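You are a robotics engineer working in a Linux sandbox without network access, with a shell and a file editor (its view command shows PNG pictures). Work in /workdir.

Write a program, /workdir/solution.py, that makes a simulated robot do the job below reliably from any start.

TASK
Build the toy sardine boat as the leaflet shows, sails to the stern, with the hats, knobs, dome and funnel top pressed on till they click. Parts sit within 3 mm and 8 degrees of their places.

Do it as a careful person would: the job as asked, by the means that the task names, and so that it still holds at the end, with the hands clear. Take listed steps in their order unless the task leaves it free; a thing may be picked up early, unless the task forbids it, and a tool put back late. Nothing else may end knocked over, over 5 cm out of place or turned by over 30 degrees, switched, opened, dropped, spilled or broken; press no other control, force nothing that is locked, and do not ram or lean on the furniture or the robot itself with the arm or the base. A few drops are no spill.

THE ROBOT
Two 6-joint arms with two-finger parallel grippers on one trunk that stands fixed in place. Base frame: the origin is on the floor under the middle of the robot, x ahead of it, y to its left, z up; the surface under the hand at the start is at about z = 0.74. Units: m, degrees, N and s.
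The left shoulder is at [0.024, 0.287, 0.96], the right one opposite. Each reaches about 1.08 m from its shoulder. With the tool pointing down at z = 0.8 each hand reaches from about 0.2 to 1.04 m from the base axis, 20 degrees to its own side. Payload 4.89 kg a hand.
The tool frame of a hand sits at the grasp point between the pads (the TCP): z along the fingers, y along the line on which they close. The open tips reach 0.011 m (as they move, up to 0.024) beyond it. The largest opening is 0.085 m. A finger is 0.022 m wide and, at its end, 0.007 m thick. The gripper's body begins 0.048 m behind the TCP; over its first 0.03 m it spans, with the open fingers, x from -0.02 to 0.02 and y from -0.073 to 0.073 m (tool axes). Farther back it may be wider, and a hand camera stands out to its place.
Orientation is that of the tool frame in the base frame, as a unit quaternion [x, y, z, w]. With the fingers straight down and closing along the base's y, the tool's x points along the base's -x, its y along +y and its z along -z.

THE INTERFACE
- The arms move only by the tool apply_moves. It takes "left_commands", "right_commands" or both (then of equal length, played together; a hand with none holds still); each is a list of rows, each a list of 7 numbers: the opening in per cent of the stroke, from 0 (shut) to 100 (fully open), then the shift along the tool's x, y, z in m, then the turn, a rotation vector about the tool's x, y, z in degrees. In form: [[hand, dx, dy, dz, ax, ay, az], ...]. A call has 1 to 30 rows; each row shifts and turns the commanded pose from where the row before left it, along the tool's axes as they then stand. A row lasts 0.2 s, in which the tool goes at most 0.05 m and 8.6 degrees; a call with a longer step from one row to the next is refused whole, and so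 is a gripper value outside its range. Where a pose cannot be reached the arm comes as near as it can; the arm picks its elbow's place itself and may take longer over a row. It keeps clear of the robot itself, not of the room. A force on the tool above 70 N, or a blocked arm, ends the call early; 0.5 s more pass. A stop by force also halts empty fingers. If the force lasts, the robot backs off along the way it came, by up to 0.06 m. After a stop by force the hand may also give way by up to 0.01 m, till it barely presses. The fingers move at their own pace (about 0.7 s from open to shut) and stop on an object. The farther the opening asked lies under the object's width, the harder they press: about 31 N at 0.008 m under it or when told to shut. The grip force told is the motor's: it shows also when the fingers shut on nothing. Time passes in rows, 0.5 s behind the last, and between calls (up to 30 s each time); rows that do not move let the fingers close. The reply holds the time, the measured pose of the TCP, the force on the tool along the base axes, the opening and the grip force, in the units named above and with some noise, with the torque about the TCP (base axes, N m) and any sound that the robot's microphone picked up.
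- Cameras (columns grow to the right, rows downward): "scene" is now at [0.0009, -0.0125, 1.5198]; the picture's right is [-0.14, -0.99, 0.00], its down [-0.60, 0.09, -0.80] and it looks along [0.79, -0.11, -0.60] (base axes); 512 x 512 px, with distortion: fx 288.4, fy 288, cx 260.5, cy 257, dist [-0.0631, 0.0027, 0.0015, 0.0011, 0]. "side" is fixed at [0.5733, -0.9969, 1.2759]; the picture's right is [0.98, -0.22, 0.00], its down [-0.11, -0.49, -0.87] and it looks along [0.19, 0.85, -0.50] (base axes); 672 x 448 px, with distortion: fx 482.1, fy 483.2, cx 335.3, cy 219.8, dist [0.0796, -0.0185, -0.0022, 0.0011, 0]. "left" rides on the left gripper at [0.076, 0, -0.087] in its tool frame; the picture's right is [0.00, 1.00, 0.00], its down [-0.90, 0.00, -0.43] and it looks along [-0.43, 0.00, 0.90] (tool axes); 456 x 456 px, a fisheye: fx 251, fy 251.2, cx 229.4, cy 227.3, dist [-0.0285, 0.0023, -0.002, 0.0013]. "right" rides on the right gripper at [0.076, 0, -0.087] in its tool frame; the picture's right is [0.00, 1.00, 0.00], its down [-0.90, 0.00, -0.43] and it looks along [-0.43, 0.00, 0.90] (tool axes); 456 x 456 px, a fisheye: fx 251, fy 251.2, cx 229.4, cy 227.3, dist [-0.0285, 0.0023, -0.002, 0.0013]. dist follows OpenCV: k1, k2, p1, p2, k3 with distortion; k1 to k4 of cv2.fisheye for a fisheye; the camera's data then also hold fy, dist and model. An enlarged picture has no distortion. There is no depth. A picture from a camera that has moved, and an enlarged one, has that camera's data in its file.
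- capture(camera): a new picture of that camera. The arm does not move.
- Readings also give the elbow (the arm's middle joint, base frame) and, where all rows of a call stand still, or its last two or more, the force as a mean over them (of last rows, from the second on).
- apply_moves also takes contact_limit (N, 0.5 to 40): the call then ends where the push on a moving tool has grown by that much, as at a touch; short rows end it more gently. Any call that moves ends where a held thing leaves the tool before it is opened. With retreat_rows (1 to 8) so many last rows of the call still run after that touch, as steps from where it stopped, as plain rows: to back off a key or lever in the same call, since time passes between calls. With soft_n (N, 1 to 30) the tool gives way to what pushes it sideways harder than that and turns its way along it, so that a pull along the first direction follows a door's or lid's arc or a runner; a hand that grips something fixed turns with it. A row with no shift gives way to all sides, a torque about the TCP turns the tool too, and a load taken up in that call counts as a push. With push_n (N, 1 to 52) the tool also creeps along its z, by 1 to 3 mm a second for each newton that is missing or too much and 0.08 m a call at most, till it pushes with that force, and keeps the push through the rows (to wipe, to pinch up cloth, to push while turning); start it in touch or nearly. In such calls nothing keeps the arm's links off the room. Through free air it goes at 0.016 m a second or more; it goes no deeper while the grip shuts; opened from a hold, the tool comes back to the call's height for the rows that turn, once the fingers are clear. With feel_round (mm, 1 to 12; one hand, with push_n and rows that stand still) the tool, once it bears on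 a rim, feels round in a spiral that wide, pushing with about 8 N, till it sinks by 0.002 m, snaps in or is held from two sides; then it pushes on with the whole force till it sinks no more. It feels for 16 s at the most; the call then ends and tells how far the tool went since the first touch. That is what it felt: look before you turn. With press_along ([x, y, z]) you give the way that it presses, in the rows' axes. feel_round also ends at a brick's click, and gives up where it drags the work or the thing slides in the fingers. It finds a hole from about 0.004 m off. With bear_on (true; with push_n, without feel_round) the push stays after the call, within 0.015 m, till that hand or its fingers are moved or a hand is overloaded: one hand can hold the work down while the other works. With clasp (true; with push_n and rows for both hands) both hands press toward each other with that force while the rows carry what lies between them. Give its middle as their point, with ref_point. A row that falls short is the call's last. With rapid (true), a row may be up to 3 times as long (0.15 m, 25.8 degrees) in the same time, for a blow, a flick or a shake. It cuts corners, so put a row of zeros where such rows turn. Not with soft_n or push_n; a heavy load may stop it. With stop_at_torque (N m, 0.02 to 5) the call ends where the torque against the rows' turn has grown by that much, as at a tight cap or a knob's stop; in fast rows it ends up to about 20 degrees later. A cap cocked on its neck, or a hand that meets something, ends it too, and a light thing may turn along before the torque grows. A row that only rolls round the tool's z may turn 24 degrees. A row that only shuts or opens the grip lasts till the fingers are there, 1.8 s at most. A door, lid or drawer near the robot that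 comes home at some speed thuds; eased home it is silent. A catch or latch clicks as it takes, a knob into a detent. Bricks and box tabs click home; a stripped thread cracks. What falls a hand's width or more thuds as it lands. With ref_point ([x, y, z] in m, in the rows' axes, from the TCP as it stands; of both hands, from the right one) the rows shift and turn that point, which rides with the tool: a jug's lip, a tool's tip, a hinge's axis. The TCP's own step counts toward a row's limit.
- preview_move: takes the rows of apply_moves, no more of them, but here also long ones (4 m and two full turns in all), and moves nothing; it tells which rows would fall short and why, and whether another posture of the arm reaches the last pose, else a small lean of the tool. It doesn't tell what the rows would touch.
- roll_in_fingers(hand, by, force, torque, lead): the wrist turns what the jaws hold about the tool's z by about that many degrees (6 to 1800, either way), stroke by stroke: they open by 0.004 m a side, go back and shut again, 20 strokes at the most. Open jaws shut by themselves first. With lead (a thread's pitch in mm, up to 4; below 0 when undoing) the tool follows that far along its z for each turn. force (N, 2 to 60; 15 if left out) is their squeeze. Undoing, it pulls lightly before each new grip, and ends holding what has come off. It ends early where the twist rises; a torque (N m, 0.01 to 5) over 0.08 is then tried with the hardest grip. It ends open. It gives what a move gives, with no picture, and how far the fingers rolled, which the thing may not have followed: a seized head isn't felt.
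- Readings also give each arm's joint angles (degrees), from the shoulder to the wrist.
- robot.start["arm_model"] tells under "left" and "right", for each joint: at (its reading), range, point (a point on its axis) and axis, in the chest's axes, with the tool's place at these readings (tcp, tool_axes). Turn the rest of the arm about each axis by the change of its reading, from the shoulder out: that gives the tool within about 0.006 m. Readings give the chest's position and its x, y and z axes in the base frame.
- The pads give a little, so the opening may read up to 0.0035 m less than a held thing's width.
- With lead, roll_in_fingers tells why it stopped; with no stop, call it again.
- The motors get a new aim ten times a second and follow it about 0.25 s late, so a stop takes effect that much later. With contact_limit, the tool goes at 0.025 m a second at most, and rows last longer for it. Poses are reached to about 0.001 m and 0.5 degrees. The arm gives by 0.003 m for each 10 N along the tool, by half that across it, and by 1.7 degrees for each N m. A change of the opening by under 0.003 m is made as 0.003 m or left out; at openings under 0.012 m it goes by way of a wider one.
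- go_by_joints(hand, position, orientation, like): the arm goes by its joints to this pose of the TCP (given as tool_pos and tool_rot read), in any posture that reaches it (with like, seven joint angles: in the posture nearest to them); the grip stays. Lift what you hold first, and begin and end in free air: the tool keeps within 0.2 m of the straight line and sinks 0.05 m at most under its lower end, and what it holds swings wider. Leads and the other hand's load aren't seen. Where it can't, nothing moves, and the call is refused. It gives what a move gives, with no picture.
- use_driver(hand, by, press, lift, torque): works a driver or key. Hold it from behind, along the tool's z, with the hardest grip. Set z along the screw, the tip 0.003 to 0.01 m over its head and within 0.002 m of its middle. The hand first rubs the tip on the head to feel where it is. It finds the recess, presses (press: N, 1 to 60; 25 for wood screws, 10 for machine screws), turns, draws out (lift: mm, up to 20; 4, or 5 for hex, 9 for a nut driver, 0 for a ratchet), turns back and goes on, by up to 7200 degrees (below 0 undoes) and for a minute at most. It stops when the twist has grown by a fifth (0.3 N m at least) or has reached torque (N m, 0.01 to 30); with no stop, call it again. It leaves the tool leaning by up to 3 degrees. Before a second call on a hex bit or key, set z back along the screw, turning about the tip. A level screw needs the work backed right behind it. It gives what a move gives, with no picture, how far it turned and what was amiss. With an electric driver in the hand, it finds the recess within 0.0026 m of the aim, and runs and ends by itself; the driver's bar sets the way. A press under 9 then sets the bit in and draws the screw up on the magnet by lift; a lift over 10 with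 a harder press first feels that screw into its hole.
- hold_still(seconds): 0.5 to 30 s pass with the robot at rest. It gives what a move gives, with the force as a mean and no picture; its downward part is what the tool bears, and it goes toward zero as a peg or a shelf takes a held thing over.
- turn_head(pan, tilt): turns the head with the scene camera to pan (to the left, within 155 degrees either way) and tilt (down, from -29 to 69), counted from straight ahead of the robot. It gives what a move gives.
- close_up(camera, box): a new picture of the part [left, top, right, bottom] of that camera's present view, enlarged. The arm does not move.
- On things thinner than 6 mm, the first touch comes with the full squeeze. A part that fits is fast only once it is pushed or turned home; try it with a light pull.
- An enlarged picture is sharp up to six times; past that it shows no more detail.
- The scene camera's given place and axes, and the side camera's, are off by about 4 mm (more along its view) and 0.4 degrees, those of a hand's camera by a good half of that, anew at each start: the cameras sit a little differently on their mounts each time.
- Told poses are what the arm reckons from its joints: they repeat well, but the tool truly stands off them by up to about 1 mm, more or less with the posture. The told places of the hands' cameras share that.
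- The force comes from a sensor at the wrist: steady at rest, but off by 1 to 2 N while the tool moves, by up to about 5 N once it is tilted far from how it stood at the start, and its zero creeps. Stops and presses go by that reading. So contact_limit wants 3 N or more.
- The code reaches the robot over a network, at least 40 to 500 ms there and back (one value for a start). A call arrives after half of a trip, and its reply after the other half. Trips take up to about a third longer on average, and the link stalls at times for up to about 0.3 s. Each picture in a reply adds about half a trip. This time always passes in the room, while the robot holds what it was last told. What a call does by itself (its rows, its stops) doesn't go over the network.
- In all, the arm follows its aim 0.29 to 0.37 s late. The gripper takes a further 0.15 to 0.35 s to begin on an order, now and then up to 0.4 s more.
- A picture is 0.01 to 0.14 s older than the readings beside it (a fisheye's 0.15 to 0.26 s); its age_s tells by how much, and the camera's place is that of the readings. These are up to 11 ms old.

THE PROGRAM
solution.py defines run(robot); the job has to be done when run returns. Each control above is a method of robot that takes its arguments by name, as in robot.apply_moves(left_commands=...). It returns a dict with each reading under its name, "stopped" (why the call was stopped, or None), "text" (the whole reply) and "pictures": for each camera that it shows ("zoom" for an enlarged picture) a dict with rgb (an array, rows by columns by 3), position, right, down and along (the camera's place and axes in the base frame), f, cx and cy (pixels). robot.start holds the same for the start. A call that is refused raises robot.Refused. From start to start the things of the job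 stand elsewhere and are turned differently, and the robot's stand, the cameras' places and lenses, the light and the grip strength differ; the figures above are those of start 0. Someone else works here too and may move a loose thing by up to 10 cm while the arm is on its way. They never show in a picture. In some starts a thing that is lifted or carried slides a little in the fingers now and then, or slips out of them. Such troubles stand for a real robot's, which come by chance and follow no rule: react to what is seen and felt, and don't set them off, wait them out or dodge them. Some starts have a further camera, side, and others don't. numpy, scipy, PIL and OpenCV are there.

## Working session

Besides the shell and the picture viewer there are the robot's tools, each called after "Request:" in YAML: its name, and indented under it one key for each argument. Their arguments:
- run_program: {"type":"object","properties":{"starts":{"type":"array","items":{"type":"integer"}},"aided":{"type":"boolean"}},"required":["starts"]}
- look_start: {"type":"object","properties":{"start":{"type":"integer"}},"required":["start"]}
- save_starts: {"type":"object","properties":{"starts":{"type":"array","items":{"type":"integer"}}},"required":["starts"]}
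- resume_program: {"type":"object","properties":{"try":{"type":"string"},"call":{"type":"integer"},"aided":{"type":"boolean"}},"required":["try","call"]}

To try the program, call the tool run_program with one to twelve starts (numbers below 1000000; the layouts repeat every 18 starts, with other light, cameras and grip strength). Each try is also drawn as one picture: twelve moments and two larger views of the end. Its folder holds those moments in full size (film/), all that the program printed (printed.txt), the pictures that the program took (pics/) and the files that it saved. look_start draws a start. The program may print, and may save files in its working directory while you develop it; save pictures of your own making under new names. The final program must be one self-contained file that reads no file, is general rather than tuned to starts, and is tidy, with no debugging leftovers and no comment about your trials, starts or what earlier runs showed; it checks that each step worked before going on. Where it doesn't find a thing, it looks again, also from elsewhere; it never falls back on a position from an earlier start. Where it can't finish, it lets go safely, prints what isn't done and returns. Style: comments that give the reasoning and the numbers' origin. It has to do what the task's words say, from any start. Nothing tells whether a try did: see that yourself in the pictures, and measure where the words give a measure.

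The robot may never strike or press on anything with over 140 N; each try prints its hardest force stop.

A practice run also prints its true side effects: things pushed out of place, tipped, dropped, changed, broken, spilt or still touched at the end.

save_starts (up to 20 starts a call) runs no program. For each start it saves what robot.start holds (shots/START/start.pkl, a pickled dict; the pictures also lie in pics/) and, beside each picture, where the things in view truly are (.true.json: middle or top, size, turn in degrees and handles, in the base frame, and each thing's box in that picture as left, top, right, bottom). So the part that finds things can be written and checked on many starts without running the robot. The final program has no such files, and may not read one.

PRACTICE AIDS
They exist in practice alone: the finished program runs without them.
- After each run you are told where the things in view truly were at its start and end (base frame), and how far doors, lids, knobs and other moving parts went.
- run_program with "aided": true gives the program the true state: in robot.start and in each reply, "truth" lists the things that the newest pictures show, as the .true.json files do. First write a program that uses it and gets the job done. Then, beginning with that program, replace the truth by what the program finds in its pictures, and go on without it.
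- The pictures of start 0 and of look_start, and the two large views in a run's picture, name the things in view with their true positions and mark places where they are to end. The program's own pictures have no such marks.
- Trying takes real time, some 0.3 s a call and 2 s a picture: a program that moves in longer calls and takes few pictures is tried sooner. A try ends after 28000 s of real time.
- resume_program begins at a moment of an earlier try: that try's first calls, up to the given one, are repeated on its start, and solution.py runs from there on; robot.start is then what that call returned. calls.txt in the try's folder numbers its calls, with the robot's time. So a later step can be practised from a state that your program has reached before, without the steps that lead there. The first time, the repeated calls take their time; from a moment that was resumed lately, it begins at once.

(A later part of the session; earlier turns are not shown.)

```bash
cd /workdir; cat src/e_find.py src/g_arm.py
```

```text
# ---------------------------------------------------------------------------
# Finding things by their paint
# ---------------------------------------------------------------------------

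def stitched(tiles, correction=None):
    """One picture from enlarged ones that a camera took without moving."""
    f = np.mean([tile['f'] for tile in tiles])
    corners = [(np.array([[0, 0], tile['rgb'].shape[1::-1]]) - (tile['cx'], tile['cy'])) * f / tile['f']
               for tile in tiles]
    low, high = np.min(corners, axis=(0, 1)), np.max(corners, axis=(0, 1))
    size = tuple((high - low).astype(int))
    total, weights = 0, 1e-6
    for tile, (corner, _) in zip(tiles, corners):
        warp = np.column_stack([np.eye(2) * f / tile['f'], corner - low])
        inner = ndimage.distance_transform_cdt(np.pad(np.ones(tile['rgb'].shape[:2]), 1))[1:-1, 1:-1]
        weight = cv2.warpAffine(inner.astype(np.float32) ** 2, warp, size)[..., None]
        total = total + weight * cv2.warpAffine(tile['rgb'], warp, size, flags=cv2.INTER_CUBIC,
                                                borderMode=cv2.BORDER_REPLICATE)
        weights = weights + weight
    rgb = np.where(weights > 0.5, total / weights, np.median(tiles[len(tiles) // 2]['rgb'], axis=(0, 1)))
    picture = Picture(dict(tiles[0], rgb=np.round(rgb).astype(np.uint8), f=f, fy=f, cx=-low[0], cy=-low[1]), correction)
    picture.blank = weights[..., 0] <= 0.5
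    return picture


def silhouette(picture, thing, T, above=0.0):
    """A window round a thing in a picture; the pixels in it that its paint covers, and its solids above a height."""
    solids = [(apply(T, corners), painted) for corners, _, painted in thing.shape.solids]
    outlines = [(picture.project(P), painted) for P, painted in solids if P[:, 2].max() > above]
    pixels, pad = picture.project(apply(T, thing.shape.corners())), 6 * MM * picture.scale(T[:3, 3]) + 2
    low = np.clip(pixels.min(axis=0) - pad, 0, picture.size - 1).astype(int)
    high = np.clip(pixels.max(axis=0) + pad, low + 1, picture.size).astype(int)
    mask = np.zeros((high - low)[::-1], np.uint8)
    for uv, painted in outlines:
        cv2.fillConvexPoly(mask, cv2.convexHull(np.round((uv - low) * 16).astype(np.int32)), 1 + painted, shift=4)
    return np.s_[low[1]:high[1], low[0]:high[0]], mask == 2, mask > 0


# Hue, chroma and lightness ranges in Lab, once the picture is balanced so that the table top is grey with L = 73.
PAINTS = {'white': ((-180, 180), (0, 17), (55, 101)), 'black': ((-180, 180), (0, 15), (0, 36)),
          'sky': ((-128, -92), (20, 60), (45, 92)), 'blue': ((-90, -60), (24, 80), (10, 62)),
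          'teal': ((165, 235), (14, 50), (20, 80)), 'green': ((130, 165), (20, 80), (15, 80)),
          'red': ((12, 43), (33, 110), (15, 70)), 'orange': ((42, 75), (26, 100), (35, 90)),
          'yellow': ((82, 104), (39, 110), (30, 100)), 'gold': ((78, 104), (30, 90), (25, 90)),
          'wood': ((62, 92), (15, 40), (35, 90))}


def square(middle, half):
    return np.asarray(middle)[:2] + np.array([(-1, -1), (1, -1), (1, 1), (-1, 1)]) * half


def depth_in(outline, P):
    """How far points lie inside a convex outline on the table."""
    sides = ConvexHull(outline).equations
    return -(P[..., :2] @ sides[:, :2].T + sides[:, 2]).max(axis=-1)


def resting(thing, spot, tip, step):
    """The poses of a thing, tipped so, with its middle over a spot; from one to the next its ends move by 2 steps."""
    P = thing.shape.corners() @ tip.T
    period = thing.period if abs(tip[2, 2]) > 0.99 else 360
    yaws = np.arange(0, period or 1, np.degrees(4 * step / np.ptp(P[:, :2], axis=0).max()))
    return [level(*spot, yaw) @ pose(-footing(P), tip) for yaw in yaws]


Floor = collections.namedtuple('Floor', 'z outline')  # a level surface on which things may lie


class Scan:
    """A picture, searched for things that stand within an outline on the table."""

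    def __init__(self, picture, outline):
        self.picture, self.outline = picture, outline
        spans = zip(outline.min(axis=0) - 0.03, outline.max(axis=0) + 0.03)
        self.grid = np.stack(np.meshgrid(*[np.arange(a, b, 2 * MM) for a, b in spans]), axis=-1)
        self.depth = depth_in(outline, self.grid)
        bare = sample(picture.rgb, self.pixels(TABLE))[picture.inside(self.pixels(TABLE)) & (self.depth > 0)]
        balanced = cv2.GaussianBlur(picture.rgb * 0.7 / np.median(bare, axis=0), (0, 0), 1)
        L, a, b = cv2.split(cv2.cvtColor(np.clip(balanced, 0, 1).astype(np.float32), cv2.COLOR_RGB2Lab))
        self.hue, self.chroma, self.lightness = np.degrees(np.arctan2(b, a)), np.hypot(a, b), L
        # Glare clips the red of wood and yellow, and the blue of sky blue; that turns them up to 40 degrees greener.
        for channel, true_hue, greener in ((0, 90, 20), (2, -125, -20)):
            self.hue[(picture.rgb[..., channel] > 250) & (np.abs(self.hue - true_hue - greener) < 20)] = true_hue
        self.masks = {}

    def pixels(self, z):
        return self.picture.project(np.dstack([self.grid, np.full(self.grid.shape[:2], z)]))

    def brightness(self):
        """The blue channel, in which the warm table is darkest, over its level in the 150 mm around."""
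        blue = cv2.GaussianBlur(np.float32(self.picture.rgb[..., 2]), (0, 0), 1)
        shrink = 1 / (8 * MM * self.picture.scale(np.r_[self.grid.mean(axis=(0, 1)), TABLE]))
        around = ndimage.percentile_filter(cv2.resize(blue, None, None, shrink, shrink, cv2.INTER_AREA), 70, 19)
        return blue / (cv2.resize(around, blue.shape[::-1]) + 1)

    def painted(self, paint):
        if paint not in self.masks:
            hue, chroma, lightness = PAINTS[paint]
            self.masks[paint] = np.float32(((self.hue - hue[0]) % 360 <= hue[1] - hue[0])
                                           & (self.chroma >= chroma[0]) & (self.chroma <= chroma[1])
                                           & (self.lightness >= lightness[0]) & (self.lightness <= lightness[1]))
            if paint == 'white':
                self.masks[paint] *= np.clip((self.brightness() - 1.09) / 0.08, 0, 1)  # the planks' streaks reach 1.1
        return self.masks[paint]

    def table_top(self):
        """The outline of the grey planks, which a painted frame parts from the floor."""
        uv, planks = self.pixels(TABLE), (self.chroma < 12) & (self.lightness > 40) & ~self.picture.blank
        grey = (sample(np.float32(planks), uv) > 0.5) & self.picture.inside(uv)
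        patches, _ = ndimage.label(ndimage.binary_opening(ndimage.binary_closing(grey), iterations=3))
        P = self.grid[patches == np.bincount(patches[patches > 0]).argmax()]
        return P[ConvexHull(P).vertices]

    def unclaimed(self, thing, floor, z):
        """A plan, at height z, of where the thing's paint shows beside what is known to rise above the floor's."""
        free = self.painted(thing.paint).copy()
        for other, T in self.picture.screens:
            if other is not thing:
                window, _, covered = silhouette(self.picture, other, T, floor + 1 * MM)
                free[window][ndimage.binary_dilation(covered, iterations=3)] = 0
        uv = self.pixels(z)
        return sample(free, uv) * self.picture.inside(uv)

    def streaks(self, sail):
        """Rough (score, pose) pairs for a fallen sail: at whatever slant it leans, its mast shows against the table."""
        wood = ndimage.binary_opening(self.unclaimed(sail, TABLE, TABLE + 0.015) > 0.5, np.ones((3, 3)))
        amount = ndimage.gaussian_filter(np.float32(wood & (self.depth > 0)), 15)  # a whole mast gives about 0.15
        peaks = (amount == ndimage.maximum_filter(amount, 30)) & (amount > 0.02)
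        lying = pose(R=turn('x', 90)) @ pose(-sail.shape.middle())
        return [(FAINT + min(0.15, worth), level(*spot, TABLE + 0.015) @ lying)
                for spot, worth in zip(self.grid[peaks], amount[peaks])]

    def seeds(self, thing, floor, z, count):
        """The places at height z over a floor with the most of the thing's paint on them and the least around."""
        plan = self.unclaimed(thing, floor.z, z)
        cells = np.ptp(thing.shape.corners()[:, :2], axis=0).min() / (2 * MM)
        merit = ndimage.gaussian_filter(plan, cells / 4) - ndimage.gaussian_filter(plan, cells)
        if not thing.period:  # a round thing makes a spot, not a streak: take off what is lopsided
            xx, yy, xy = (ndimage.gaussian_filter(plan, cells / 3, order) for order in ((0, 2), (2, 0), (1, 1)))
            merit -= (cells / 3) ** 2 * np.hypot(xx - yy, 2 * xy)
        peaks = np.flatnonzero((merit == ndimage.maximum_filter(merit, int(cells))) & (merit > 0.08))
        spots = self.grid.reshape(-1, 2)[peaks[np.argsort(-merit.flat[peaks])]]
        return spots[depth_in(floor.outline, spots) > -0.01][:count]

    def likeness(self, thing, T):
        """How well the thing's paint fills its outline at T without spilling over it (0 to 1)."""
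        window, inner, covered = silhouette(self.picture, thing, T)
        paint, outside = self.painted(thing.paint)[window], ndimage.distance_transform_edt(~covered)
        ring = (outside > 2) & (outside < 2 + 4 * MM * self.picture.scale(T[:3, 3]))
        fill, spill = (paint[mask].sum() / max(1, mask.sum()) for mask in (inner, ring))
        return min(1.0, fill / 0.4) * (1 - spill)  # less than half of a block or of the buoy is painted

    def judged(self, thing, T, spread, reach):
        T, support = refine([self.picture], thing, T, spread, reach=reach)
        return support * self.likeness(thing, T), T

    def candidates(self, thing, count, floor=None, tips=(np.eye(3),)):
        """Poses at which the thing may rest on a floor (else the table), each with a score from 0 to 1."""
        floor = floor or Floor(TABLE, self.outline + 0.02 * unit(self.outline - self.outline.mean(axis=0)))
        P = thing.shape.body() @ tips[0].T
        size = max(np.ptp((thing.shape.corners() @ tip.T)[:, :2], axis=0).max() for tip in tips)
        step, lean = max(1.5 * MM, size / 50), 0.01 if len(tips) == 1 else 3
        found = []
        for x, y in self.seeds(thing, floor, floor.z + np.median(P[:, 2]) - P[:, 2].min(), count):
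            poses = [T for tip in tips for T in resting(thing, (x, y, floor.z), tip, step)]
            for T in search(self.picture, thing, poses, np.clip(0.6 * size, 0.012, 0.13), step, count=len(tips) + 1):
                found.append(self.judged(thing, T, (5, 5, 0.01, lean, lean, 5), 1.5 * step))
        return sorted((find for find in found if depth_in(floor.outline, find[1][:3, 3]) > -size / 2),
                      key=lambda find: -find[0])


# ---------------------------------------------------------------------------
# An arm with its camera
# ---------------------------------------------------------------------------

GIVE = np.array([0.2, 0.2, 0.45]) * MM  # how far the outstretched arm gives per newton along the tool's axes


class Setback(Exception):
    """A step did not go as it should have."""


def pad_lines(opening):
    """The edges of the two pads that face the hand's camera, in the tool frame."""
    shape, tip, facing = Shape(0.8), tip_reach(opening), unit(np.array([1.0, 0, -1]))
    lines = [((11, 1.49, -34), (11, 1.49, -5)), ((11, 6.59, -34), (11, 6.59, -5)), ((-11, 0, -34), (-11, 0, -5)),
             ((11, 2, -37.45), (11, 6.5, -37.45)), ((10.5, 2, -3.07), (10.5, 6.5, -3.07)), ((-6, 0, 0), (6, 0, 0))]
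    for side, ends in itertools.product((-1, 1), lines):
        shape.line(*[(x, side * (opening / 2 + y), tip + z) for x, y, z in ends], facing, facing)
    return Thing('pads', shape, None)


@functools.cache
def fingers(opening):
    shape = Shape()
    for corners in finger_solids(opening) + [PALM]:
        shape.solid(corners)
    return Thing('fingers', shape, None)


class Arm:
    def __init__(self, robot, side):
        self.robot, self.side = robot, side
        self.bias, self.correction = np.zeros(3), np.eye(4)
        self.clicked = False  # whether a click was heard since this was last cleared
        self.read(robot.start)
        self.aimed, self.jaws = self.T, self.opening  # what it was last told
        self.lens = Picture(robot.capture(camera=side)['pictures'][side])
        self.part = self.grip = self.hold = None  # what it carries, how, and the pose of that in the tool frame

    def read(self, reply):
        side = self.side
        self.T = pose(reply[side + '_tool_pos'] + self.bias, Rotation.from_quat(reply[side + '_tool_rot']).as_matrix())
        self.opening, self.force = reply[side + '_opening'] / MM, np.array(reply[side + '_ft_force'])
        self.clicked = self.clicked or any(word in str(reply.get('heard')) for word in ('snap', 'click'))

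    def follow(self, path, watch=True, **options):
        """Play a row for each pose of the path; tell why it was stopped, if it was."""
        percent = float(np.clip(self.jaws / STROKE * 100 + 0.5, 0, 100)) if self.jaws else 0.0
        for i in range(0, len(path), 30):
            rows = []
            for T in path[i:i + 30]:
                step, self.aimed = gap(np.eye(4), inverse(self.aimed) @ T), T
                rows.append([percent, *step[:3].tolist(), *np.degrees(step[3:]).tolist()])
            reply = self.robot.apply_moves(**{self.side + '_commands': rows}, **options)
            self.read(reply)
            if reply['stopped']:
                self.aimed = self.T
            if self.part:
                self.part.T = self.T @ self.hold
                if self.opening < self.grip.width - 4:  # the pads give by 3.5 mm at most
                    raise Setback(f'the {self.part.name} has slipped')
            if watch and 'leant on' in reply['text']:  # the wrist's sensor does not feel what the arm itself meets
                self.ease_off()
                raise Setback(f'the {self.side} arm has touched something')
            if reply['stopped']:
                return reply['stopped']
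        return None

    def ease_off(self):
        """Take the aim back to where the tool stands, so that it presses on nothing."""
        self.follow(straight(self.aimed, self.T, 4 * MM) + [self.T] * 2, watch=False)

    def resync(self):
        """In free air the tool stands on the grid point nearest to its aim; any more than that is the aim's drift."""
        off, grid = gap(self.aimed, self.T), np.repeat([0.5 * MM, np.radians(0.25)], 3)
        self.aimed = nudged(self.aimed, off - np.clip(off, -grid, grid))

    def go(self, path):
        stopped = self.follow(path + path[-1:] * 2)
        if stopped or norm(self.T[:3, 3] - path[-1][:3, 3]) > 0.01:
            self.ease_off()
            raise Setback(f"the {self.side} arm did not get through ({stopped or 'it fell short'})")
        self.resync()

    def settle(self, T):
        """Make a short move in free air to the grid point nearest to T."""
        for _ in range(3):
            off = np.abs(gap(self.T, T))
            if off[:3].max() < 0.6 * MM and off[3:].max() < np.radians(0.35):
                break
            self.go(straight(self.aimed, T, 0.02, 4))

    def travel(self, corners):
        path = [self.aimed]
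        for T in corners:
            if norm(gap(path[-1], T)) > 1e-6:
                for q in blend(self.side, path[-1], T)[:0:-3][::-1]:
                    path += straight(path[-1], posture(self.side, q)[0], 0.048, 8.4)
                path.append(T)  # twice, since the arm lags and would cut the corner
        self.go(path[1:-1] or path)

    def press(self, zero, forces, sink):
        """Press straight down, harder step by step and with no side force, till a click or `sink` deeper."""
        give, floor = self.T[:3, :3] @ np.diag(GIVE) @ self.T[:3, :3].T, self.T[2, 3] - sink
        for force in forces:
            if self.clicked or self.T[2, 3] < floor:
                break
            goal = shifted(self.aimed, give @ (self.force - zero - force * UP))
            self.follow(straight(self.aimed, goal, 2 * MM) + [goal])
        self.ease_off()

    def set_jaws(self, opening):
        self.jaws = min(STROKE, opening)
        return self.follow([self.aimed] * 2)

    def screens(self, things, T=None):
        T = self.T if T is None else T
        return [(fingers(round(self.opening)), T)] + [(thing, thing.T) for thing in things]

    def view(self, things, T=None):
        """The camera's whole view from a tool pose, to reckon what it would show."""
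        self.lens.T = (self.T if T is None else T) @ MOUNT @ self.correction
        self.lens.screens = self.screens(things, T)
        return self.lens

    def close_up(self, points):
        view = self.view([])
        uv = np.clip(view.project(points), 0, view.size)
        half = np.clip(np.ptp(uv, axis=0).max() / 2 + 6, 38, 200)  # 38 px: enlarged six times
        data = self.robot.close_up(camera=self.side, box=view.box(middle_of(uv), half))['pictures']['zoom']
        # The picture tells the tool's pose too, without the readings' steady offset.
        tool = Picture(data).told @ inverse(MOUNT)
        offset = tool[:3, 3] - self.T[:3, 3]
        self.bias, self.aimed, self.T = self.bias + offset, shifted(self.aimed, offset), tool
        return data

    def look(self, points, things):
        picture = Picture(self.close_up(points), self.correction)
        picture.screens = self.screens(things)
        return picture

    def find_mount(self):
        """Find how the camera truly sits on the hand, from where it shows the open pads."""
        pads = pad_lines(self.opening)
        P = pads.shape.edges[:, :3]
        picture = stitched([self.close_up(apply(self.T, P[side * P[:, 1] > 0] * 1.15)) for side in (-1, 1)])
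        return mount_error(picture, pads, self.T)


def mount_error(picture, thing, T, spread=(3, 3, 3, 0.35, 0.35, 0.35), reach=10 * MM):
    """The correction of a camera's told pose under which it shows the thing at T, and the support for it."""
    axes, eye = picture.T[:3, :3], picture.T[:3, 3]
    sight = unit(T[:3, 3] - eye)
    poses = [shifted(T, k * reach / 4 * sight) for k in range(-3, 4)]
    begins = search(picture, thing, poses, reach, reach / 20, axes.T[:2], count=4)
    seen, support = best_fit([(T, 0.0)] + [refine([picture], thing, T, spread, axes, eye, reach / 10, begin)
                                           for begin in begins])
    return inverse(picture.told) @ T @ inverse(seen) @ picture.T, support
```

```bash
cd /workdir; cat src/f_plan.py
```

```text
# ---------------------------------------------------------------------------
# Planning grips and routes
# ---------------------------------------------------------------------------

PLAY, RELEASE = 10, 5  # mm by which the jaws are wider than a part when they come to it and when they leave it
HOVER = 10 * MM  # a part waits this far above its peg or socket while the camera checks the two
PARKED = {side: aim(mirror * (0.42, 0.6, 1.0), 0) for side, mirror in MIRROR.items()}  # out of the head's view
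PITCHES = (0, -15, 15, -25, 25, -35, 35, -45, 45, 55)
CRAMPED = {16: 0, 8: 0.3, 4: 1.2, 2: 4}  # the cost of each margin, in the units of a grip's cost
# The arm, its grip, its poses at both ends, the part's pose in the tool frame, how far the jaws turn it, its goal,
# and the slant (per unit of height) at which the hand comes to the part and leaves with it.
Transfer = collections.namedtuple('Transfer', 'side grip pick put hold twist place slant', defaults=(UP,))


def headroom(part, grip):
    """How far above its grip the hand looks at a part: the fingertips stay 15 mm over it."""
    return (grip.rise or part.shape.corners()[:, 2].max() - grip.low * MM) + 15 * MM


def gape(grip, twist):
    """The opening with which the jaws come to a part; about 0.6 mm more for each degree that it lies askew."""
    return min(STROKE, grip.width + PLAY + 0.6 * abs(twist))


def landing(place, grip):
    """The part's pose in its host's frame when it is let go; a tilted one stands on an edge."""
    return place.seat @ pose(grip.width / 2 * MM * abs(np.sin(np.radians(grip.tilt))) * UP, turn('x', grip.tilt))


@functools.cache
def holds(shape, grip):
    """The tool's poses in a part's frame for this grip, by pitch, at which only the pads touch the part."""
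    part = Thing('', shape, None)
    part.T = level(0.8, 0, TABLE + 0.1)
    own, (tips, rest) = Relief([part]), hand_points(round(grip.width + RELEASE))
    poses = {pitch: grip_pose(grip.heading, pitch, grip.width, grip.low, grip.offset) for pitch in PITCHES}
    return {pitch: G for pitch, G in poses.items()
            if own.clears(apply(part.T @ G, tips), 1, 0.5) and own.clears(apply(part.T @ G, rest), 1, 2)}


def cheapest_first(options, work_out, slack=0.0):
    """Yield (cost, result) in rising order, working out no more of the (least cost, option) pairs than needed."""
    found, order = [], itertools.count()
    for least, option in sorted(options, key=lambda item: item[0]) + [(np.inf, None)]:
        while found and found[0][0] <= least + slack:
            yield heapq.heappop(found)[::2]
        for extra, result in work_out(option) if least < np.inf else ():
            heapq.heappush(found, (least + extra, next(order), result))


def stances(relief, side, part, T, G, opening, lift, leeway=0):
    """Yield (cost, tool pose) for the ways to stand at G on a part at T, or on its like turned about its axis."""
    def strain(q):
        # A stretched elbow, a flat wrist and a wound-up roll leave little scope for corrections.
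        return np.exp((JOINT_LOW[2] - q[2]) / 8) + ((q[4] - 90) / 70) ** 4 + 0.6 * (q[5] / 168) ** 2

    def with_room(tool):
        margin = relief.room(side, tool, opening, leeway)
        return [(CRAMPED[margin], tool)] if margin else []

    tools = [T @ level(0, 0, 0, yaw) @ G for yaw in range(0, 360, part.period or 15)]
    angles = [joints(side, raised(tool, lift), leeway) for tool in tools]
    return cheapest_first([(strain(q), tool) for q, tool in zip(angles, tools) if q is not None], with_room)


def transfers(part, start, place, relief):
    """Yield (cost, transfer) for the ways to take a part from start to a place in one grip."""
    def with_arms(option):
        grip, G, twist = option
        begin, goal = start @ level(0, 0, 0, twist), place.host.T @ landing(place, grip)
        for side in MIRROR:
            pick = next(stances(relief, side, part, begin, G, gape(grip, twist), headroom(part, grip)), None)
            put = pick and next(stances(relief, side, part, goal, G, grip.width + RELEASE, place.depth + HOVER), None)
            if put:
                yield pick[0] + put[0], Transfer(side, grip, pick[1], put[1], inverse(G), twist, place)

    def effort(pitch, G):
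        # A camera that looks straight down a mast cannot tell where its foot is.
        slant = np.degrees(np.arccos(unit((G @ MOUNT)[:3, 3])[2]))
        return abs(pitch) / 18 + max(0, pitch - 30) / 20 + (max(0, 25 - slant) / 5 if part.holder else 0)

    # A box that no grip reaches squarely is gripped askew; the jaws turn it as they shut.
    twists = (0, -15, 15) if part.period == 180 and not place.depth else (0,)
    return cheapest_first([(grip.cost + effort(pitch, G) + abs(twist) / 3, (grip, G, twist))
                           for grip in part.grips for pitch, G in holds(part.shape, grip).items() for twist in twists],
                          with_arms, slack=0.5)


def within_reach(part, relief):
    """Whether any grip takes the part where it stands."""
    return any(any(transfers(part, part.T, Place(BARE_TABLE, part.T @ level(0, 0, 0, yaw), 0), relief))
               for yaw in ((0, -15, 15) if part.period == 180 else (0,)))


def blend(side, A, B):
    """The joint angles on the way from A to B when all joints turn evenly, about 12 mm or 2.5 degrees apart."""
    a, b = joints(side, A, np.inf), joints(side, B, np.inf)
    return np.linspace(a, b, int(max(norm(B[:3, 3] - A[:3, 3]) / 0.012, np.abs(b - a).max() / 2.5)) + 2)


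def route(relief, side, A, B, opening, part=None, hold=None):
    """The corner poses of a short free way from A to B, or None. The way straight up from both is taken as free.

    The hand may carry a part, at the pose `hold` in the tool frame.
    """
    load = [apply(hold, part.shape.edges[::5, :3])] if part else []
    points = np.vstack([P[::2] for P in hand_points(round(opening))] + load)

    def free(P, Q, margin):
        angles = blend(side, P, Q)
        for i in np.argsort(np.arange(len(angles)) % 4, kind='stable'):
            T, arm = posture(side, angles[i])
            if not (relief.clears(apply(T, points), margin) and relief.clears(arm, max(margin, 8))):
                return False
        return True

    def exits(T, margin):
        """Ways out: up as far as needed or as the arm can, then maybe up and back toward the shoulder."""
        back = unit((ARM_BASE * MIRROR[side] - T[:3, 3]) * (1, 1, 0))
        ways = []
        for height in (0, 0.01, 0.02, 0.04, 0.06, 0.09, 0.12, 0.16, 0.2, 0.25, 0.3):
            top = raised(T, height)
            if height and joints(side, top, 3) is None:
                break
            for away, up in ((0, 0), (0.06, 0.04), (0.12, 0.1), (0.2, 0.05)):
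                out = shifted(top, away * back + up * UP)
                if joints(side, out, 3) is not None and free(top, out, margin):
                    ways.append((height + 1.5 * away + up, top, out))
        return ways

    for margin in (16, 8, 4, 2):
        pairs = itertools.product(exits(A, margin), exits(B, margin))
        for a, b in sorted(pairs, key=lambda pair: pair[0][0] + pair[1][0]):
            if free(a[2], b[2], margin):
                return [a[1], a[2], b[2], b[1], B]
    return None


def first_free(part, ways, relief):
    """The first of the (cost, transfer) pairs for which both routes are free; (inf, None) if there is none."""
    for cost, way in itertools.islice(ways, 8):
        above, over = shifted(way.pick, headroom(part, way.grip) * way.slant), raised(way.put, way.place.depth + HOVER)
        if (route(relief, way.side, above, over, way.grip.width, part, way.hold)
                and route(relief, way.side, PARKED[way.side], above, gape(way.grip, way.twist))):
            return cost, way
    return np.inf, None


def direct(part, start, place, relief):
    return first_free(part, transfers(part, start, place, relief), relief)


# ---------------------------------------------------------------------------
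# Planning to stand a fallen part up
# ---------------------------------------------------------------------------

LEANS = (-58, 45)  # the pitches between which the gripper's body and the camera keep off the table


def pinches(part):
    """The (cost, point, axis, width) for the lines along which the pads can close on a part; points in its frame."""
    size, (x, y, z) = np.ptp(part.shape.corners(), axis=0) / MM, part.T[:3, :3].T
    if part.period == 180:
        return [((abs(u) + abs(w)) / 15, np.roll((0, u), i).tolist() + [size[2] / 2 + w], axis, size[i])
                for i, axis in enumerate((x, y))
                for u in np.array([-1, 0, 1]) * (size[1 - i] / 2 - 8) for w in {0, size[2] / 2 - 4, 4 - size[2] / 2}]
    first = unit(np.cross(z, UP)) if abs(z[2]) < 0.999 else x  # the level one of the lines across a round section
    across = [np.cos(a) * first + np.sin(a) * np.cross(z, first) for a in np.radians(range(0, 180, 15))]
    if part.holder:
        foot = [(0, (0, 0, 12), x, 16), (0, (0, 0, 12), y, 6)]
        return foot + [(0, (0, 0, size[2] - 10), axis, 10) for axis in across]
    lines = [(2, (0, 0, size[2] / 2), z, size[2])]  # end to end, which serves only to fetch it nearer
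    for piece in (corners / MM for corners, _, _ in part.shape.solids):
        radius = norm(piece[:, :2]).max()
        widest = piece[norm(piece[:, :2]) > radius - 0.1, 2]
        waist, play = (widest.max() + widest.min()) / 2, max(0, np.ptp(widest) / 2 - 3)
        lines += [(abs(w) / 15 + (size[0] / 2 - radius) / 3, (0, 0, waist + w), axis, 2 * radius)
                  for axis in across for w in {0, play, -play} if radius > 5]
    return lines


def fallen_holds(part):
    """Yield (grip, tool pose) for the ways to take a part as it lies."""
    own, top = Relief([part]), part.corners()[:, 2].max()
    for (cost, point, axis, width), sign in itertools.product(pinches(part), (1, -1)):
        if abs(axis[2]) > 0.75:
            continue
        x, point = unit(np.cross(UP, sign * axis)), np.array(point)
        upon = pose(apply(part.T, point * MM), np.column_stack([x, sign * axis, np.cross(x, sign * axis)]))
        grip = Grip(0, 0, width, point[2], rise=top - upon[2, 3] + 7 * MM)
        tips, rest = hand_points(round(gape(grip, 0)))
        for pitch in np.arange(-60, 46, 7.5).clip(*LEANS):
            # The line may lie anywhere across the 22 mm of the pads, 3 or 7 mm in from their tips,
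            # or, on a thin part, just 3.5 mm above their lowest corner.
            corner = turn('y', pitch)[::2, 2] * 3.5 - (11 * np.sign(pitch), 0)
            leaning = upon @ pose(R=turn('y', -pitch))
            for aside, depth in (*itertools.product((-7, -3.5, 0, 3.5, 7), (3, 7)), corner):
                tool = leaning @ pose(np.array([aside, 0, depth - tip_reach(width)]) * MM)
                if own.clears(apply(tool, tips), 1, 0.5) and own.clears(apply(tool, rest), 1, 2):
                    yield grip._replace(cost=cost + (abs(aside) + 7 - depth) / 10 + 3 * abs(axis[2])), tool


def square_on(hold):
    """The tool's pitch at which a part that is held so would be upright."""
    return np.degrees(np.arctan2(-hold[0, 2], -hold[2, 2]))


def set_downs(part, hold, width):
    """Yield (cost, pitch, drop, tilt) for the ways to set a held part down on the table, standing if it can."""
    P = part.shape.corners()
    # A part falls back onto its base while its middle is inside the base's edge.
    topple = np.degrees(np.arctan2(np.ptp(P[:, :2], axis=0).min(), 0.9 * np.ptp(P[:, 2])))
    tilts = (90,) if part.holder else (*range(0, int(topple) + 10, 5), 90, 180)
    ways = [(square_on(hold) - np.sign(square_on(hold)) * tilt, tilt) for tilt in tilts]
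    for pitch, tilt in [(0, 90)] if abs(hold[1, 2]) > 0.9 else ways:  # held by its ends, it can only be laid down
        if LEANS[0] <= pitch <= LEANS[1] + 1:
            tool = aim((0, 0, 0), 0, pitch)
            lowest = apply(tool, np.array(finger_solids(width)[0]) * MM)[:, 2].min() - 1.5 * MM
            drop = max(0, apply(tool @ hold, P)[:, 2].min() - lowest)
            if drop < 10 * MM:
                risk = 10 + tilt / 9 if tilt >= 90 else tilt / 10 + max(0, tilt + 15 - topple) / 2
                yield drop / (3 * MM) + risk, pitch, drop, tilt


def table_places(part, hold, pitch, tilt, spots):
    """The places on the table for a part held so. One left lying has its top toward the robot, handy to grip."""
    for (x, y), heading in itertools.product(spots, (0, 30, -30, 60, -60, 90, -90, 120, -120, 150, -150)):
        T = aim((0, 0, 0), heading, pitch) @ hold
        if tilt != 90 or T[0, 2] < -0.8:
            yield Place(BARE_TABLE, shifted(T, (x, y, TABLE) - footing(apply(T, part.shape.corners()))), 0)


def tucked_under(part, hull, shift=0):
    """Whether the deck's edge overhangs the part (shifted so), which then cannot be lifted straight up."""
    P = apply(inverse(hull.T), part.corners() + shift)
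    return np.any((depth_in(HULL.solids[0][0][:, :2], P) > -1 * MM) & (P[:, 2] < -8 * MM))


def rightings(part, spots, sockets, things, hull):
    """Yield (cost, transfer) for the ways to take a fallen part to a socket (the best first), or else to a spot."""
    relief, close, tucked = Relief(things), Relief(things, flared=hull), tucked_under(part, hull)

    def room(side, tool, lift, opening):
        return joints(side, raised(tool, lift)) is not None and relief.room(side, tool, opening)

    def way_in(side, grip, tool):
        """The margin and the slant for coming straight down, or else along the fingers, in under the deck's edge."""
        lift, opening, slant = headroom(part, grip), gape(grip, 0), tool[:3, 2] / tool[2, 2]
        margin = not tucked and room(side, tool, lift, opening)
        if margin or not close.room(side, tool, opening) or tucked_under(part, hull, lift * slant):
            return margin, UP
        margins = [close.room(side, shifted(tool, k * lift * slant), opening) for k in (0, 0.33, 0.67)]
        return min(2, room(side, shifted(tool, lift * slant), 0, opening), *margins), slant

    def onward(option):
        way, places, drop = option
        for place in places:
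            put = raised(place.host.T @ place.seat, drop) @ inverse(way.hold)
            margin = room(way.side, put, place.depth + HOVER, way.grip.width + RELEASE)
            if margin:
                return [(CRAMPED[margin], way._replace(put=put, place=place))]
        return []

    options = []
    for (grip, tool), side in itertools.product(fallen_holds(part), MIRROR):
        margin, slant = way_in(side, grip, tool)
        if margin:
            way = Transfer(side, grip, tool, None, inverse(tool) @ part.T, 0, None, slant)
            least = grip.cost + CRAMPED[margin]
            if LEANS[0] < square_on(way.hold) < LEANS[1] + 5:  # else the camera does not see the mast's foot
                options += [(least + abs(square_on(way.hold)) / 30 + rank, (way, [socket], 0))
                            for rank, socket in enumerate(sockets)]
            options += [(least + cost, (way, table_places(part, way.hold, pitch, tilt, spots), drop))
                        for cost, pitch, drop, tilt in set_downs(part, way.hold, grip.width)]
    return cheapest_first(options, onward, slack=0.5)
```

```bash
cd /workdir; cat src/h_bench.py src/j_job.py
```

```text
# ---------------------------------------------------------------------------
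# What is where
# ---------------------------------------------------------------------------

# A fit is rated by the share of the thing's edges that show where it puts them. True fits reach 0.6 to 0.95,
# chance ones seldom 0.4. A find is rated by that share times the likeness of its paint.
CLEAR, SURE, SEEN, LIKELY = 0.7, 0.55, 0.45, 0.3
FAINT = 0.1  # enough to go and examine a part that went astray, since it may lie at any slant
CUBE = np.array(list(itertools.product((-1, 1), (-1, 1), (0, 1))))


class Bench:
    """The robot, and what it knows of the things before it."""

    def __init__(self, robot):
        self.robot = robot
        self.arms = {side: Arm(robot, side) for side in MIRROR}
        self.hull, self.leaflet = Thing('hull', HULL, 'wood', 360), Thing('leaflet', LEAFLET, None)
        self.parts = kit(self.hull)
        self.sails = [part for part in self.parts if part.holder]
        self.head_correction = None
        self.top = None  # the outline of the table top
        self.lookouts = itertools.cycle((0.92, 0.8, 1.05))  # each survey looks down from elsewhere

    def things(self, *left_out):
        everything = [self.hull, self.leaflet, *self.parts, *(sail.holder for sail in self.sails)]
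        return [thing for thing in everything if thing.T is not None and thing not in left_out]

    def loose(self):
        return [part for part in self.parts if not part.placed]

    def aboard(self):
        return [part for part in self.parts if part.placed]

    def boat(self):
        """The hull with what it carries so far, as one thing to look for."""
        # Parts sit within 0.5 mm of their seats, but a mast may lean by a degree.
        riders = [(p.shape, inverse(self.hull.T) @ p.T, p not in self.sails and p.place.host not in self.sails)
                  for p in self.aboard()]
        boat = Thing('boat', HULL.carrying(riders), 'wood', 360)
        boat.T = self.hull.T
        return boat

    def set_hull(self, T):
        """Take over a measured pose of the hull, all but its height and tilt: those are the camera's errors."""
        T = level(*T[:2, 3], DECK, yaw_of(T))
        for part in self.aboard():
            part.T = T @ inverse(self.hull.T) @ part.T
        self.hull.T = T

    def travel(self, arm, goal):
        """Take one arm to a pose, with the other one parked."""
        if goal is not PARKED[arm.side]:
            self.park(*(other for other in self.arms.values() if other is not arm))
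        relief = Relief(self.things(arm.part))
        way = route(relief, arm.side, arm.aimed, goal, arm.jaws or arm.opening, arm.part, arm.hold)
        if way is None:
            raise Setback(f'the {arm.side} arm has no free way')
        arm.travel(way)

    def park(self, *arms):
        for arm in arms:
            if norm(arm.aimed[:3, 3] - PARKED[arm.side][:3, 3]) > 0.01:
                self.travel(arm, PARKED[arm.side])

    def calibrate(self):
        """Find how the cameras sit on the hands, trying other backgrounds if the pads do not show clearly."""
        for arm in self.arms.values():
            arm.jaws, fits = STROKE, []
            for T in (PARKED[arm.side], *(PARKED[arm.side] @ level(0, 0, 0, roll) for roll in (40, -40))):
                if best_fit(fits)[1] < 0.75:
                    self.travel(arm, T)
                    fits.append(arm.find_mount())
            if best_fit(fits)[1] < SEEN:
                raise Setback(f"the {arm.side} hand's camera does not show its pads")
            arm.correction = best_fit(fits)[0]

    def hover(self, point, height):
        """Take a hand to where its camera looks down on a point; give its arm, or None if neither gets there."""
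        relief = Relief(self.things())
        for arm in sorted(self.arms.values(), key=lambda arm: norm(ARM_BASE * MIRROR[arm.side] - point)):
            for back, pitch, heading in itertools.product((0.17, 0.24, 0.32, 0.4), (0, 15), (0, 30, -30)):
                T = aim(point + (-back, 0, height), heading, pitch)
                if relief.room(arm.side, T, STROKE):
                    arm.jaws = STROKE
                    self.travel(arm, T)
                    return arm
        return None

    def sight_hull(self, pictures, spread, reach):
        """Measure the hull in a hand's pictures; give its pose as they show it."""
        for picture in pictures:
            picture.screens = [item for item in picture.screens if item[0] not in (self.hull, *self.aboard())]
        T, support = locate(pictures, self.boat(), spread, reach, (-2, -1, 0, 1, 2))
        if support < SEEN:
            raise Setback('the hull is not where it was')
        self.set_hull(T)
        return T

    def panorama(self, wide, y):
        """The head's enlarged picture of the table, which is some 1.3 m long, to both sides of y."""
        points = [np.array([0.83, y + aside, TABLE]) for aside in (0.48, 0.16, -0.16, -0.48)]
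        boxes = [wide.box(wide.project(point), max(43, 0.21 * wide.scale(point))) for point in points]
        tiles = [self.robot.close_up(camera='scene', box=box)['pictures']['zoom'] for box in boxes]
        return stitched(tiles, self.head_correction)

    def trace_boat(self, picture):
        """Find the boat again by its edges, since its parts cover its wood: where it was, or else up to 0.12 m off."""
        boat, spread = self.boat(), (5, 5, 0.01, 0.01, 0.01, 3)
        fit = locate([picture], boat, spread, 10 * MM, (-2, 0, 2))
        if fit[1] > SURE:
            return fit
        poses = [boat.T @ level(0, 0, 0, yaw) for yaw in range(-44, 45, 2)]
        return best_fit([fit] + [refine([picture], boat, T, spread, reach=6 * MM)
                                 for T in search(picture, boat, poses, 0.12, 4 * MM)])

    def overview(self):
        """Find the hull and the leaflet; give the head's enlarged picture of the table round them."""
        self.park(*self.arms.values())
        known = self.head_correction is not None
        for pan in (0, 25, -25):
            self.robot.turn_head(pan=pan, tilt=42)
            wide = Picture(self.robot.capture(camera='scene')['pictures']['scene'], self.head_correction)
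            anywhere = Scan(wide, square((0.85, 0), (0.3, 0.6)))
            for guess in [self.hull.T] if known else [T for _, T in anywhere.candidates(self.hull, 2)[:3:2]]:
                picture = self.panorama(wide, guess[1, 3])
                if known:
                    T, score = self.trace_boat(picture)
                else:
                    finds = Scan(picture, square(guess[:2, 3], 0.25)).candidates(self.hull, 1)
                    T, score = best_fit(find[::-1] for find in finds)
                if score > LIKELY:
                    self.set_hull(T)
                    self.find_leaflet(wide)
                    return picture
        raise Setback('the hull is not to be seen')

    def find_leaflet(self, wide):
        """The leaflet stands behind the hull, facing the robot; it matters only as a thing to keep clear of."""
        x, y = self.hull.T[:2, 3]
        poses = [level(x + 0.2, y, TABLE, yaw) for yaw in range(-28, 29, 4)]
        T, support = best_fit(refine([wide], self.leaflet, T, (10, 10, 0.01, 0.01, 0.01, 3), reach=10 * MM)
                              for T in search(wide, self.leaflet, poses, 0.3, 0.008))
        if support > SURE:
            self.leaflet.T = T

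    def set_head_right(self, picture):
        """The head's camera is off by up to 10 mm on the table; the hull, measured by a hand, sets it right."""
        arm, P = self.hover(self.hull.T[:3, 3], 0.24), HULL.corners()
        if arm is None:
            raise Setback('the hull is out of reach')
        halves = [arm.look(apply(self.hull.T, P[end * P[:, 0] > -0.05]), []) for end in (-1, 1)]
        self.sight_hull(halves, (8, 8, 1, 0.2, 0.2, 2), 15 * MM)
        correction, _ = mount_error(picture, self.hull, self.hull.T, (4, 4, 6, 0.4, 0.4, 0.4), 20 * MM)
        picture.T = picture.told @ correction
        self.top = Scan(picture, square((0.85, self.hull.T[1, 3]), (0.3, 0.7))).table_top()
        self.head_correction = correction

    def find_sails(self, scan, missing, scores):
        """Find the holders, and tell by the outline above each which sail it holds and which way that points."""
        finds = []
        for score, T in scan.candidates(missing[0].holder, 4):
            for sail, yaw in itertools.product(missing, (0, 180)) if score > 0.7 * LIKELY else ():
                stand = T @ level(0, 0, 0, yaw)
                seen, support = refine([scan.picture], sail, raised(stand, PLATE), (0.5, 0.5, 0.3, 1.5, 1.5, 2),
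                                       reach=5 * MM)
                finds.append((support, sail.trust(min(support, 1.5 * score), seen), sail, stand, seen))
        for _, score, sail, stand, seen in sorted(finds, key=lambda find: -find[0]):
            others = [other.holder.T for other in self.sails if other.T is not None]
            if sail.T is None and score > LIKELY and all(norm(T[:3, 3] - stand[:3, 3]) > 0.05 for T in others):
                sail.T, sail.holder.T, scores[sail] = seen, stand, score

    def floors(self):
        """The flat tops on which a fallen part may come to rest."""
        tops = [apply(thing.T, thing.shape.solids[0][0]) for thing in self.things()
                if thing.shape in (HULL, HOLDER, CABIN, WHEELHOUSE, ROOF, BLOCK) and not thing.astray]
        return [Floor(P[:, 2].max(), P[:, :2]) for P in tops]

    def whereabouts(self, scan, part):
        """The (score, pose) pairs for where a picture may show a part."""
        if not part.astray:
            return scan.candidates(part, 4 if part.period else 10)
        # Paint that shows on the boat is seldom that of a part behind it.
        finds = scan.streaks(part) if part.holder else [
            (score if unhidden(scan.picture, part, apply(T, [part.shape.middle()])).all() else score / 2, T)
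            for floor in (None, *self.floors()) for score, T in scan.candidates(part, 4, floor, part.ways_up())]
        if part.place.host not in self.loose():  # it may also sit on its peg or in its socket, at any height
            seats = [raised(part.seat(), height) for height in np.arange(0, part.place.depth, 4 * MM)]
            finds += [scan.judged(part, T, (1, 1, 2, 2, 2, 2), 3 * MM)
                      for T in seats + search(scan.picture, part, seats, 9 * MM, 1 * MM)]
        return finds

    def find_parts(self, picture, scores):
        """Look in a picture for the loose parts that are not yet sure; the best matches claim their places first."""
        scan, own_fingers = Scan(picture, self.top), picture.screens
        unsure = [part for part in self.loose() if scores.get(part, 0) < SURE and (part.astray or not part.holder)]
        missing = [sail for sail in self.sails if sail.T is None]
        if missing:
            picture.screens = own_fingers + [(t, t.T) for t in self.things(*unsure, *(sail.holder for sail in missing))]
            self.find_sails(scan, missing, scores)
        picture.screens = own_fingers + [(t, t.T) for t in self.things(*unsure)]
        finds = [(part.trust(score, T), part, T) for part in unsure for score, T in self.whereabouts(scan, part)]
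        finds += [(scores[part], part, part.T) for part in unsure if part.T is not None]
        for part in unsure:
            part.T = None
        for score, part, T in sorted(finds, key=lambda find: -find[0]):
            if part.T is None and score > (FAINT if part.astray else LIKELY):
                rivals = [t for t in self.things(self.leaflet) if not part.astray or t in self.loose()]
                if Relief(rivals).clears(footing(apply(T, part.shape.corners())) if part.astray else T[:3, 3], 4, -1):
                    part.T, scores[part] = T, score

    def survey(self):
        """Find the loose things: with the head first, then from above with a hand for what is still in doubt."""
        picture = self.overview()
        if self.head_correction is None:
            self.set_head_right(picture)
        for part in self.loose():
            if part.astray:
                part.T = None
        # A part that was seen before stays where it was unless a better match turns up: the boat may hide it now.
        scores = {part: SEEN for part in self.loose() if part.T is not None}
        self.find_parts(picture, scores)
        x = next(self.lookouts)
        for y in (0, -0.3, 0.3, -0.5, 0.5):
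            if all(scores.get(p, 0) >= (LIKELY if p.holder and not p.astray else SURE) for p in self.loose()):
                break
            point = np.array([x, self.hull.T[1, 3] + y, TABLE])
            arm = self.hover(point, 0.3)
            if arm:
                self.find_parts(arm.look(point + CUBE[::2] * 0.17, []), scores)


# ---------------------------------------------------------------------------
# Building the boat
# ---------------------------------------------------------------------------

AWKWARD = 6.5  # above this cost, a transfer is worth splitting into two easy ones
PATIENCE = 10  # goes at one part before giving up; standing it up or gripping it anew takes one too


def standing(part, place):
    """A stand-in for the part as it will be at a place."""
    stand_in = copy.copy(part)
    stand_in.T = place.host.T @ place.seat
    return stand_in


def attempt(step, *arguments):
    """Do a step and tell whether it went through. Whatever stops it, the robot has to go on or let go."""
    try:
        step(*arguments)
    except Exception as trouble:
        print(f'Setback: {trouble}.')
        return False
    return True


class Job(Hands):
    def free_spots(self, part, things):
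        """Up to five bare spots on the table for a part, the handiest first."""
        goal = part.seat() if part.place.host is self.hull else self.hull.T
        spots = np.stack(np.meshgrid(np.arange(0.5, 0.85, 0.02), np.arange(-0.7, 0.7, 0.02)), axis=-1).reshape(-1, 2)
        spots = spots[depth_in(self.top, spots) > 0.035]
        feet = np.vstack([apply(thing.T, thing.shape.edges[::4, :3])[:, :2] for thing in things])
        free = np.array([norm(feet - spot).min() for spot in spots]) - norm(part.shape.corners()[:, :2]).max()
        # Room for the fingers counts most; then nearness to both shoulders and to the part's place.
        cost = -np.minimum(free, 0.05) * 10 + spots[:, 0] + 0.5 * np.abs(spots[:, 1] - goal[1, 3] / 2)
        chosen = []
        for spot in spots[free > 0.02][np.argsort(cost[free > 0.02])]:
            if len(chosen) < 5 and all(norm(spot - other) > 0.08 for other in chosen):
                chosen.append(spot)
        return chosen

    def stopovers(self, part, things):
        """Places where a part could stand and wait to be gripped anew."""
        if part.holder:
            return [Place(sail.holder, level(0, 0, PLATE, yaw), 20 * MM) for sail in self.sails for yaw in (0, 180)
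                    if (sail is part or sail.placed) and sail.holder.T is not None]
        return [Place(BARE_TABLE, level(x, y, TABLE, yaw), 0)
                for x, y in self.free_spots(part, things) for yaw in range(0, part.period or 1, 30)]

    def relay(self, part, place, now, then, limit=np.inf):
        """The transfer to a stopover, among the things `now`, from which the part can go on among those `then`."""
        stops, now, then, best = self.stopovers(part, now), Relief(now), Relief(then), None
        for stop in stops if within_reach(part, now) else ():
            first, transfer = direct(part, part.T, stop, now)
            onward = direct(part, stop.host.T @ stop.seat, place, then)[0] if first < limit else np.inf
            if onward < limit:
                best, limit = transfer, max(first, onward) - 0.5
                if limit < 3:
                    break
        return best

    def carry(self, part, transfer):
        self.pick(part, transfer)
        self.put(self.arms[transfer.side], transfer.place)

    def fetch(self, part, place, stand_ins):
        """Bring a part to where it can go on from among the stand-ins; first turn a sail away if that is in the way."""
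        sails = [sail for sail in self.sails if sail is not part and sail.T is not None and sail in self.loose()]
        for sail, stop in [(None, None)] + [(sail, stop) for sail in sails for stop in self.stopovers(sail, [])]:
            aside = sail and not sail.astray and direct(sail, sail.T, stop, Relief(self.things(sail)))[1]
            now = [standing(sail, stop) if thing is sail else thing for thing in self.things(part)]
            transfer = (aside or not sail) and self.relay(part, place, now, [stand_ins.get(t, t) for t in now])
            if transfer:
                if sail:
                    self.carry(sail, aside)
                return self.carry(part, transfer)

    def fetch_early(self):
        """Go through the build in thought, and fetch now what the growing boat would put out of reach."""
        aboard = {}
        for part in self.parts:
            place = part.place._replace(host=aboard.get(part.place.host, part.place.host))
            then = [aboard.get(thing, thing) for thing in self.things(part)]
            if not (part.placed or part.astray or part.T is None or direct(part, part.T, place, Relief(then))[1]
                    or self.relay(part, place, then, then)):
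                self.fetch(part, place, aboard)
            aboard[part] = standing(part, place)

    def found_home(self, part):
        """Examine a part that went astray; tell whether it is on its seat after all, or could be pressed onto it."""
        arm = self.examine(part)
        off = part.T[:3, 3] - part.seat()[:3, 3]
        turned = (yaw_of(part.T) - yaw_of(part.seat()) + 8) % part.period > 16 if part.period else False
        arm.clicked = False
        return (norm(off[:2]) < 9 * MM and abs(off[2]) < min(part.place.depth, 8 * MM) and tilt_of(part.T) < 8
                and not turned and self.make_sure(arm, part, raised(part.T, -off[2]), max(0.0, off[2])))

    def advance(self, part):
        """Take a part to its place, or a step toward that: onto its feet, or to a stopover."""
        if part.T is None:
            part.astray = True
            raise Setback(f'the {part.name} is not to be seen')
        if part.astray and self.found_home(part):
            return
        things = self.things(part)
        relief, transfer = Relief(things), None
        if not (part.askew() or tucked_under(part, self.hull)):
            cost, transfer = direct(part, part.T, part.place, relief)
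            if cost > AWKWARD:
                transfer = self.relay(part, part.place, things, things, cost - 1) or transfer
        if transfer is None:
            # The lean of the hand may let a fallen sail into its socket only the wrong way round, for a start.
            backward = [part.place._replace(seat=part.place.seat @ level(0, 0, 0, 180))] * int(part.askew())
            sockets = [part.place, *self.stopovers(part, things), *backward] if part.holder else []
            ways = rightings(part, self.free_spots(part, things), sockets, things, self.hull)
            _, transfer = first_free(part, ways, relief)
        if transfer is None:
            raise Setback(f'no grip takes the {part.name} on from where it is')
        self.carry(part, transfer)

    def set_down(self, arm):
        """Put what is in a hand where it can be taken anew: upright if it can be, else as it hangs in the fingers."""
        part, things = arm.part, self.things(arm.part)
        spots, ways = self.free_spots(part, things), sorted(set_downs(part, arm.hold, arm.grip.width))
        askew = (place for _, pitch, _, tilt in ways for place in table_places(part, arm.hold, pitch, tilt, spots))
        for place in itertools.chain(self.stopovers(part, things), askew):
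            if self.approach(arm, place) is not None:
                return self.put(arm, place)
        raise Setback(f'there is no place to set the {part.name} down')

    def empty_hands(self):
        reading = self.robot.hold_still(seconds=1)  # jaws that have lost a part need this long to shut
        for arm in self.arms.values():
            arm.read(reading)
            arm.resync()
            part = arm.part
            if part and arm.opening < 2:
                part.T = arm.part = None
            elif part:
                arm.grip = arm.grip._replace(width=arm.opening, tilt=0)
                if not attempt(self.set_down, arm) and arm.part:
                    self.let_go(arm)
                part.astray = True

    def take_stock(self):
        self.empty_hands()
        if self.head_correction is None:
            self.calibrate()
        self.survey()
        if any(part.T is None for part in self.loose()):  # what is not known cannot be kept clear of
            self.survey()
        self.fetch_early()

    def build(self):
        """Fit the parts in the leaflet's order. After any setback, trust nothing and take stock again."""
        goes, in_order = collections.Counter(), False
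        while self.loose() and goes[self.loose()[0]] < PATIENCE:
            goes[self.loose()[0]] += 1
            in_order = (in_order or attempt(self.take_stock)) and attempt(self.advance, self.loose()[0])

    def stand_clear(self):
        self.empty_hands()
        self.park(*self.arms.values())


def run(robot):
    job = Job(robot)
    job.build()
    if not any(attempt(job.stand_clear) for _ in range(3)):
        print('Not done: the hands could not be taken clear of the table.')
    if job.loose():
        print('Not done, these parts are not on the boat:', ', '.join(part.name for part in job.loose()))
    else:
        print('The boat is built.')
```

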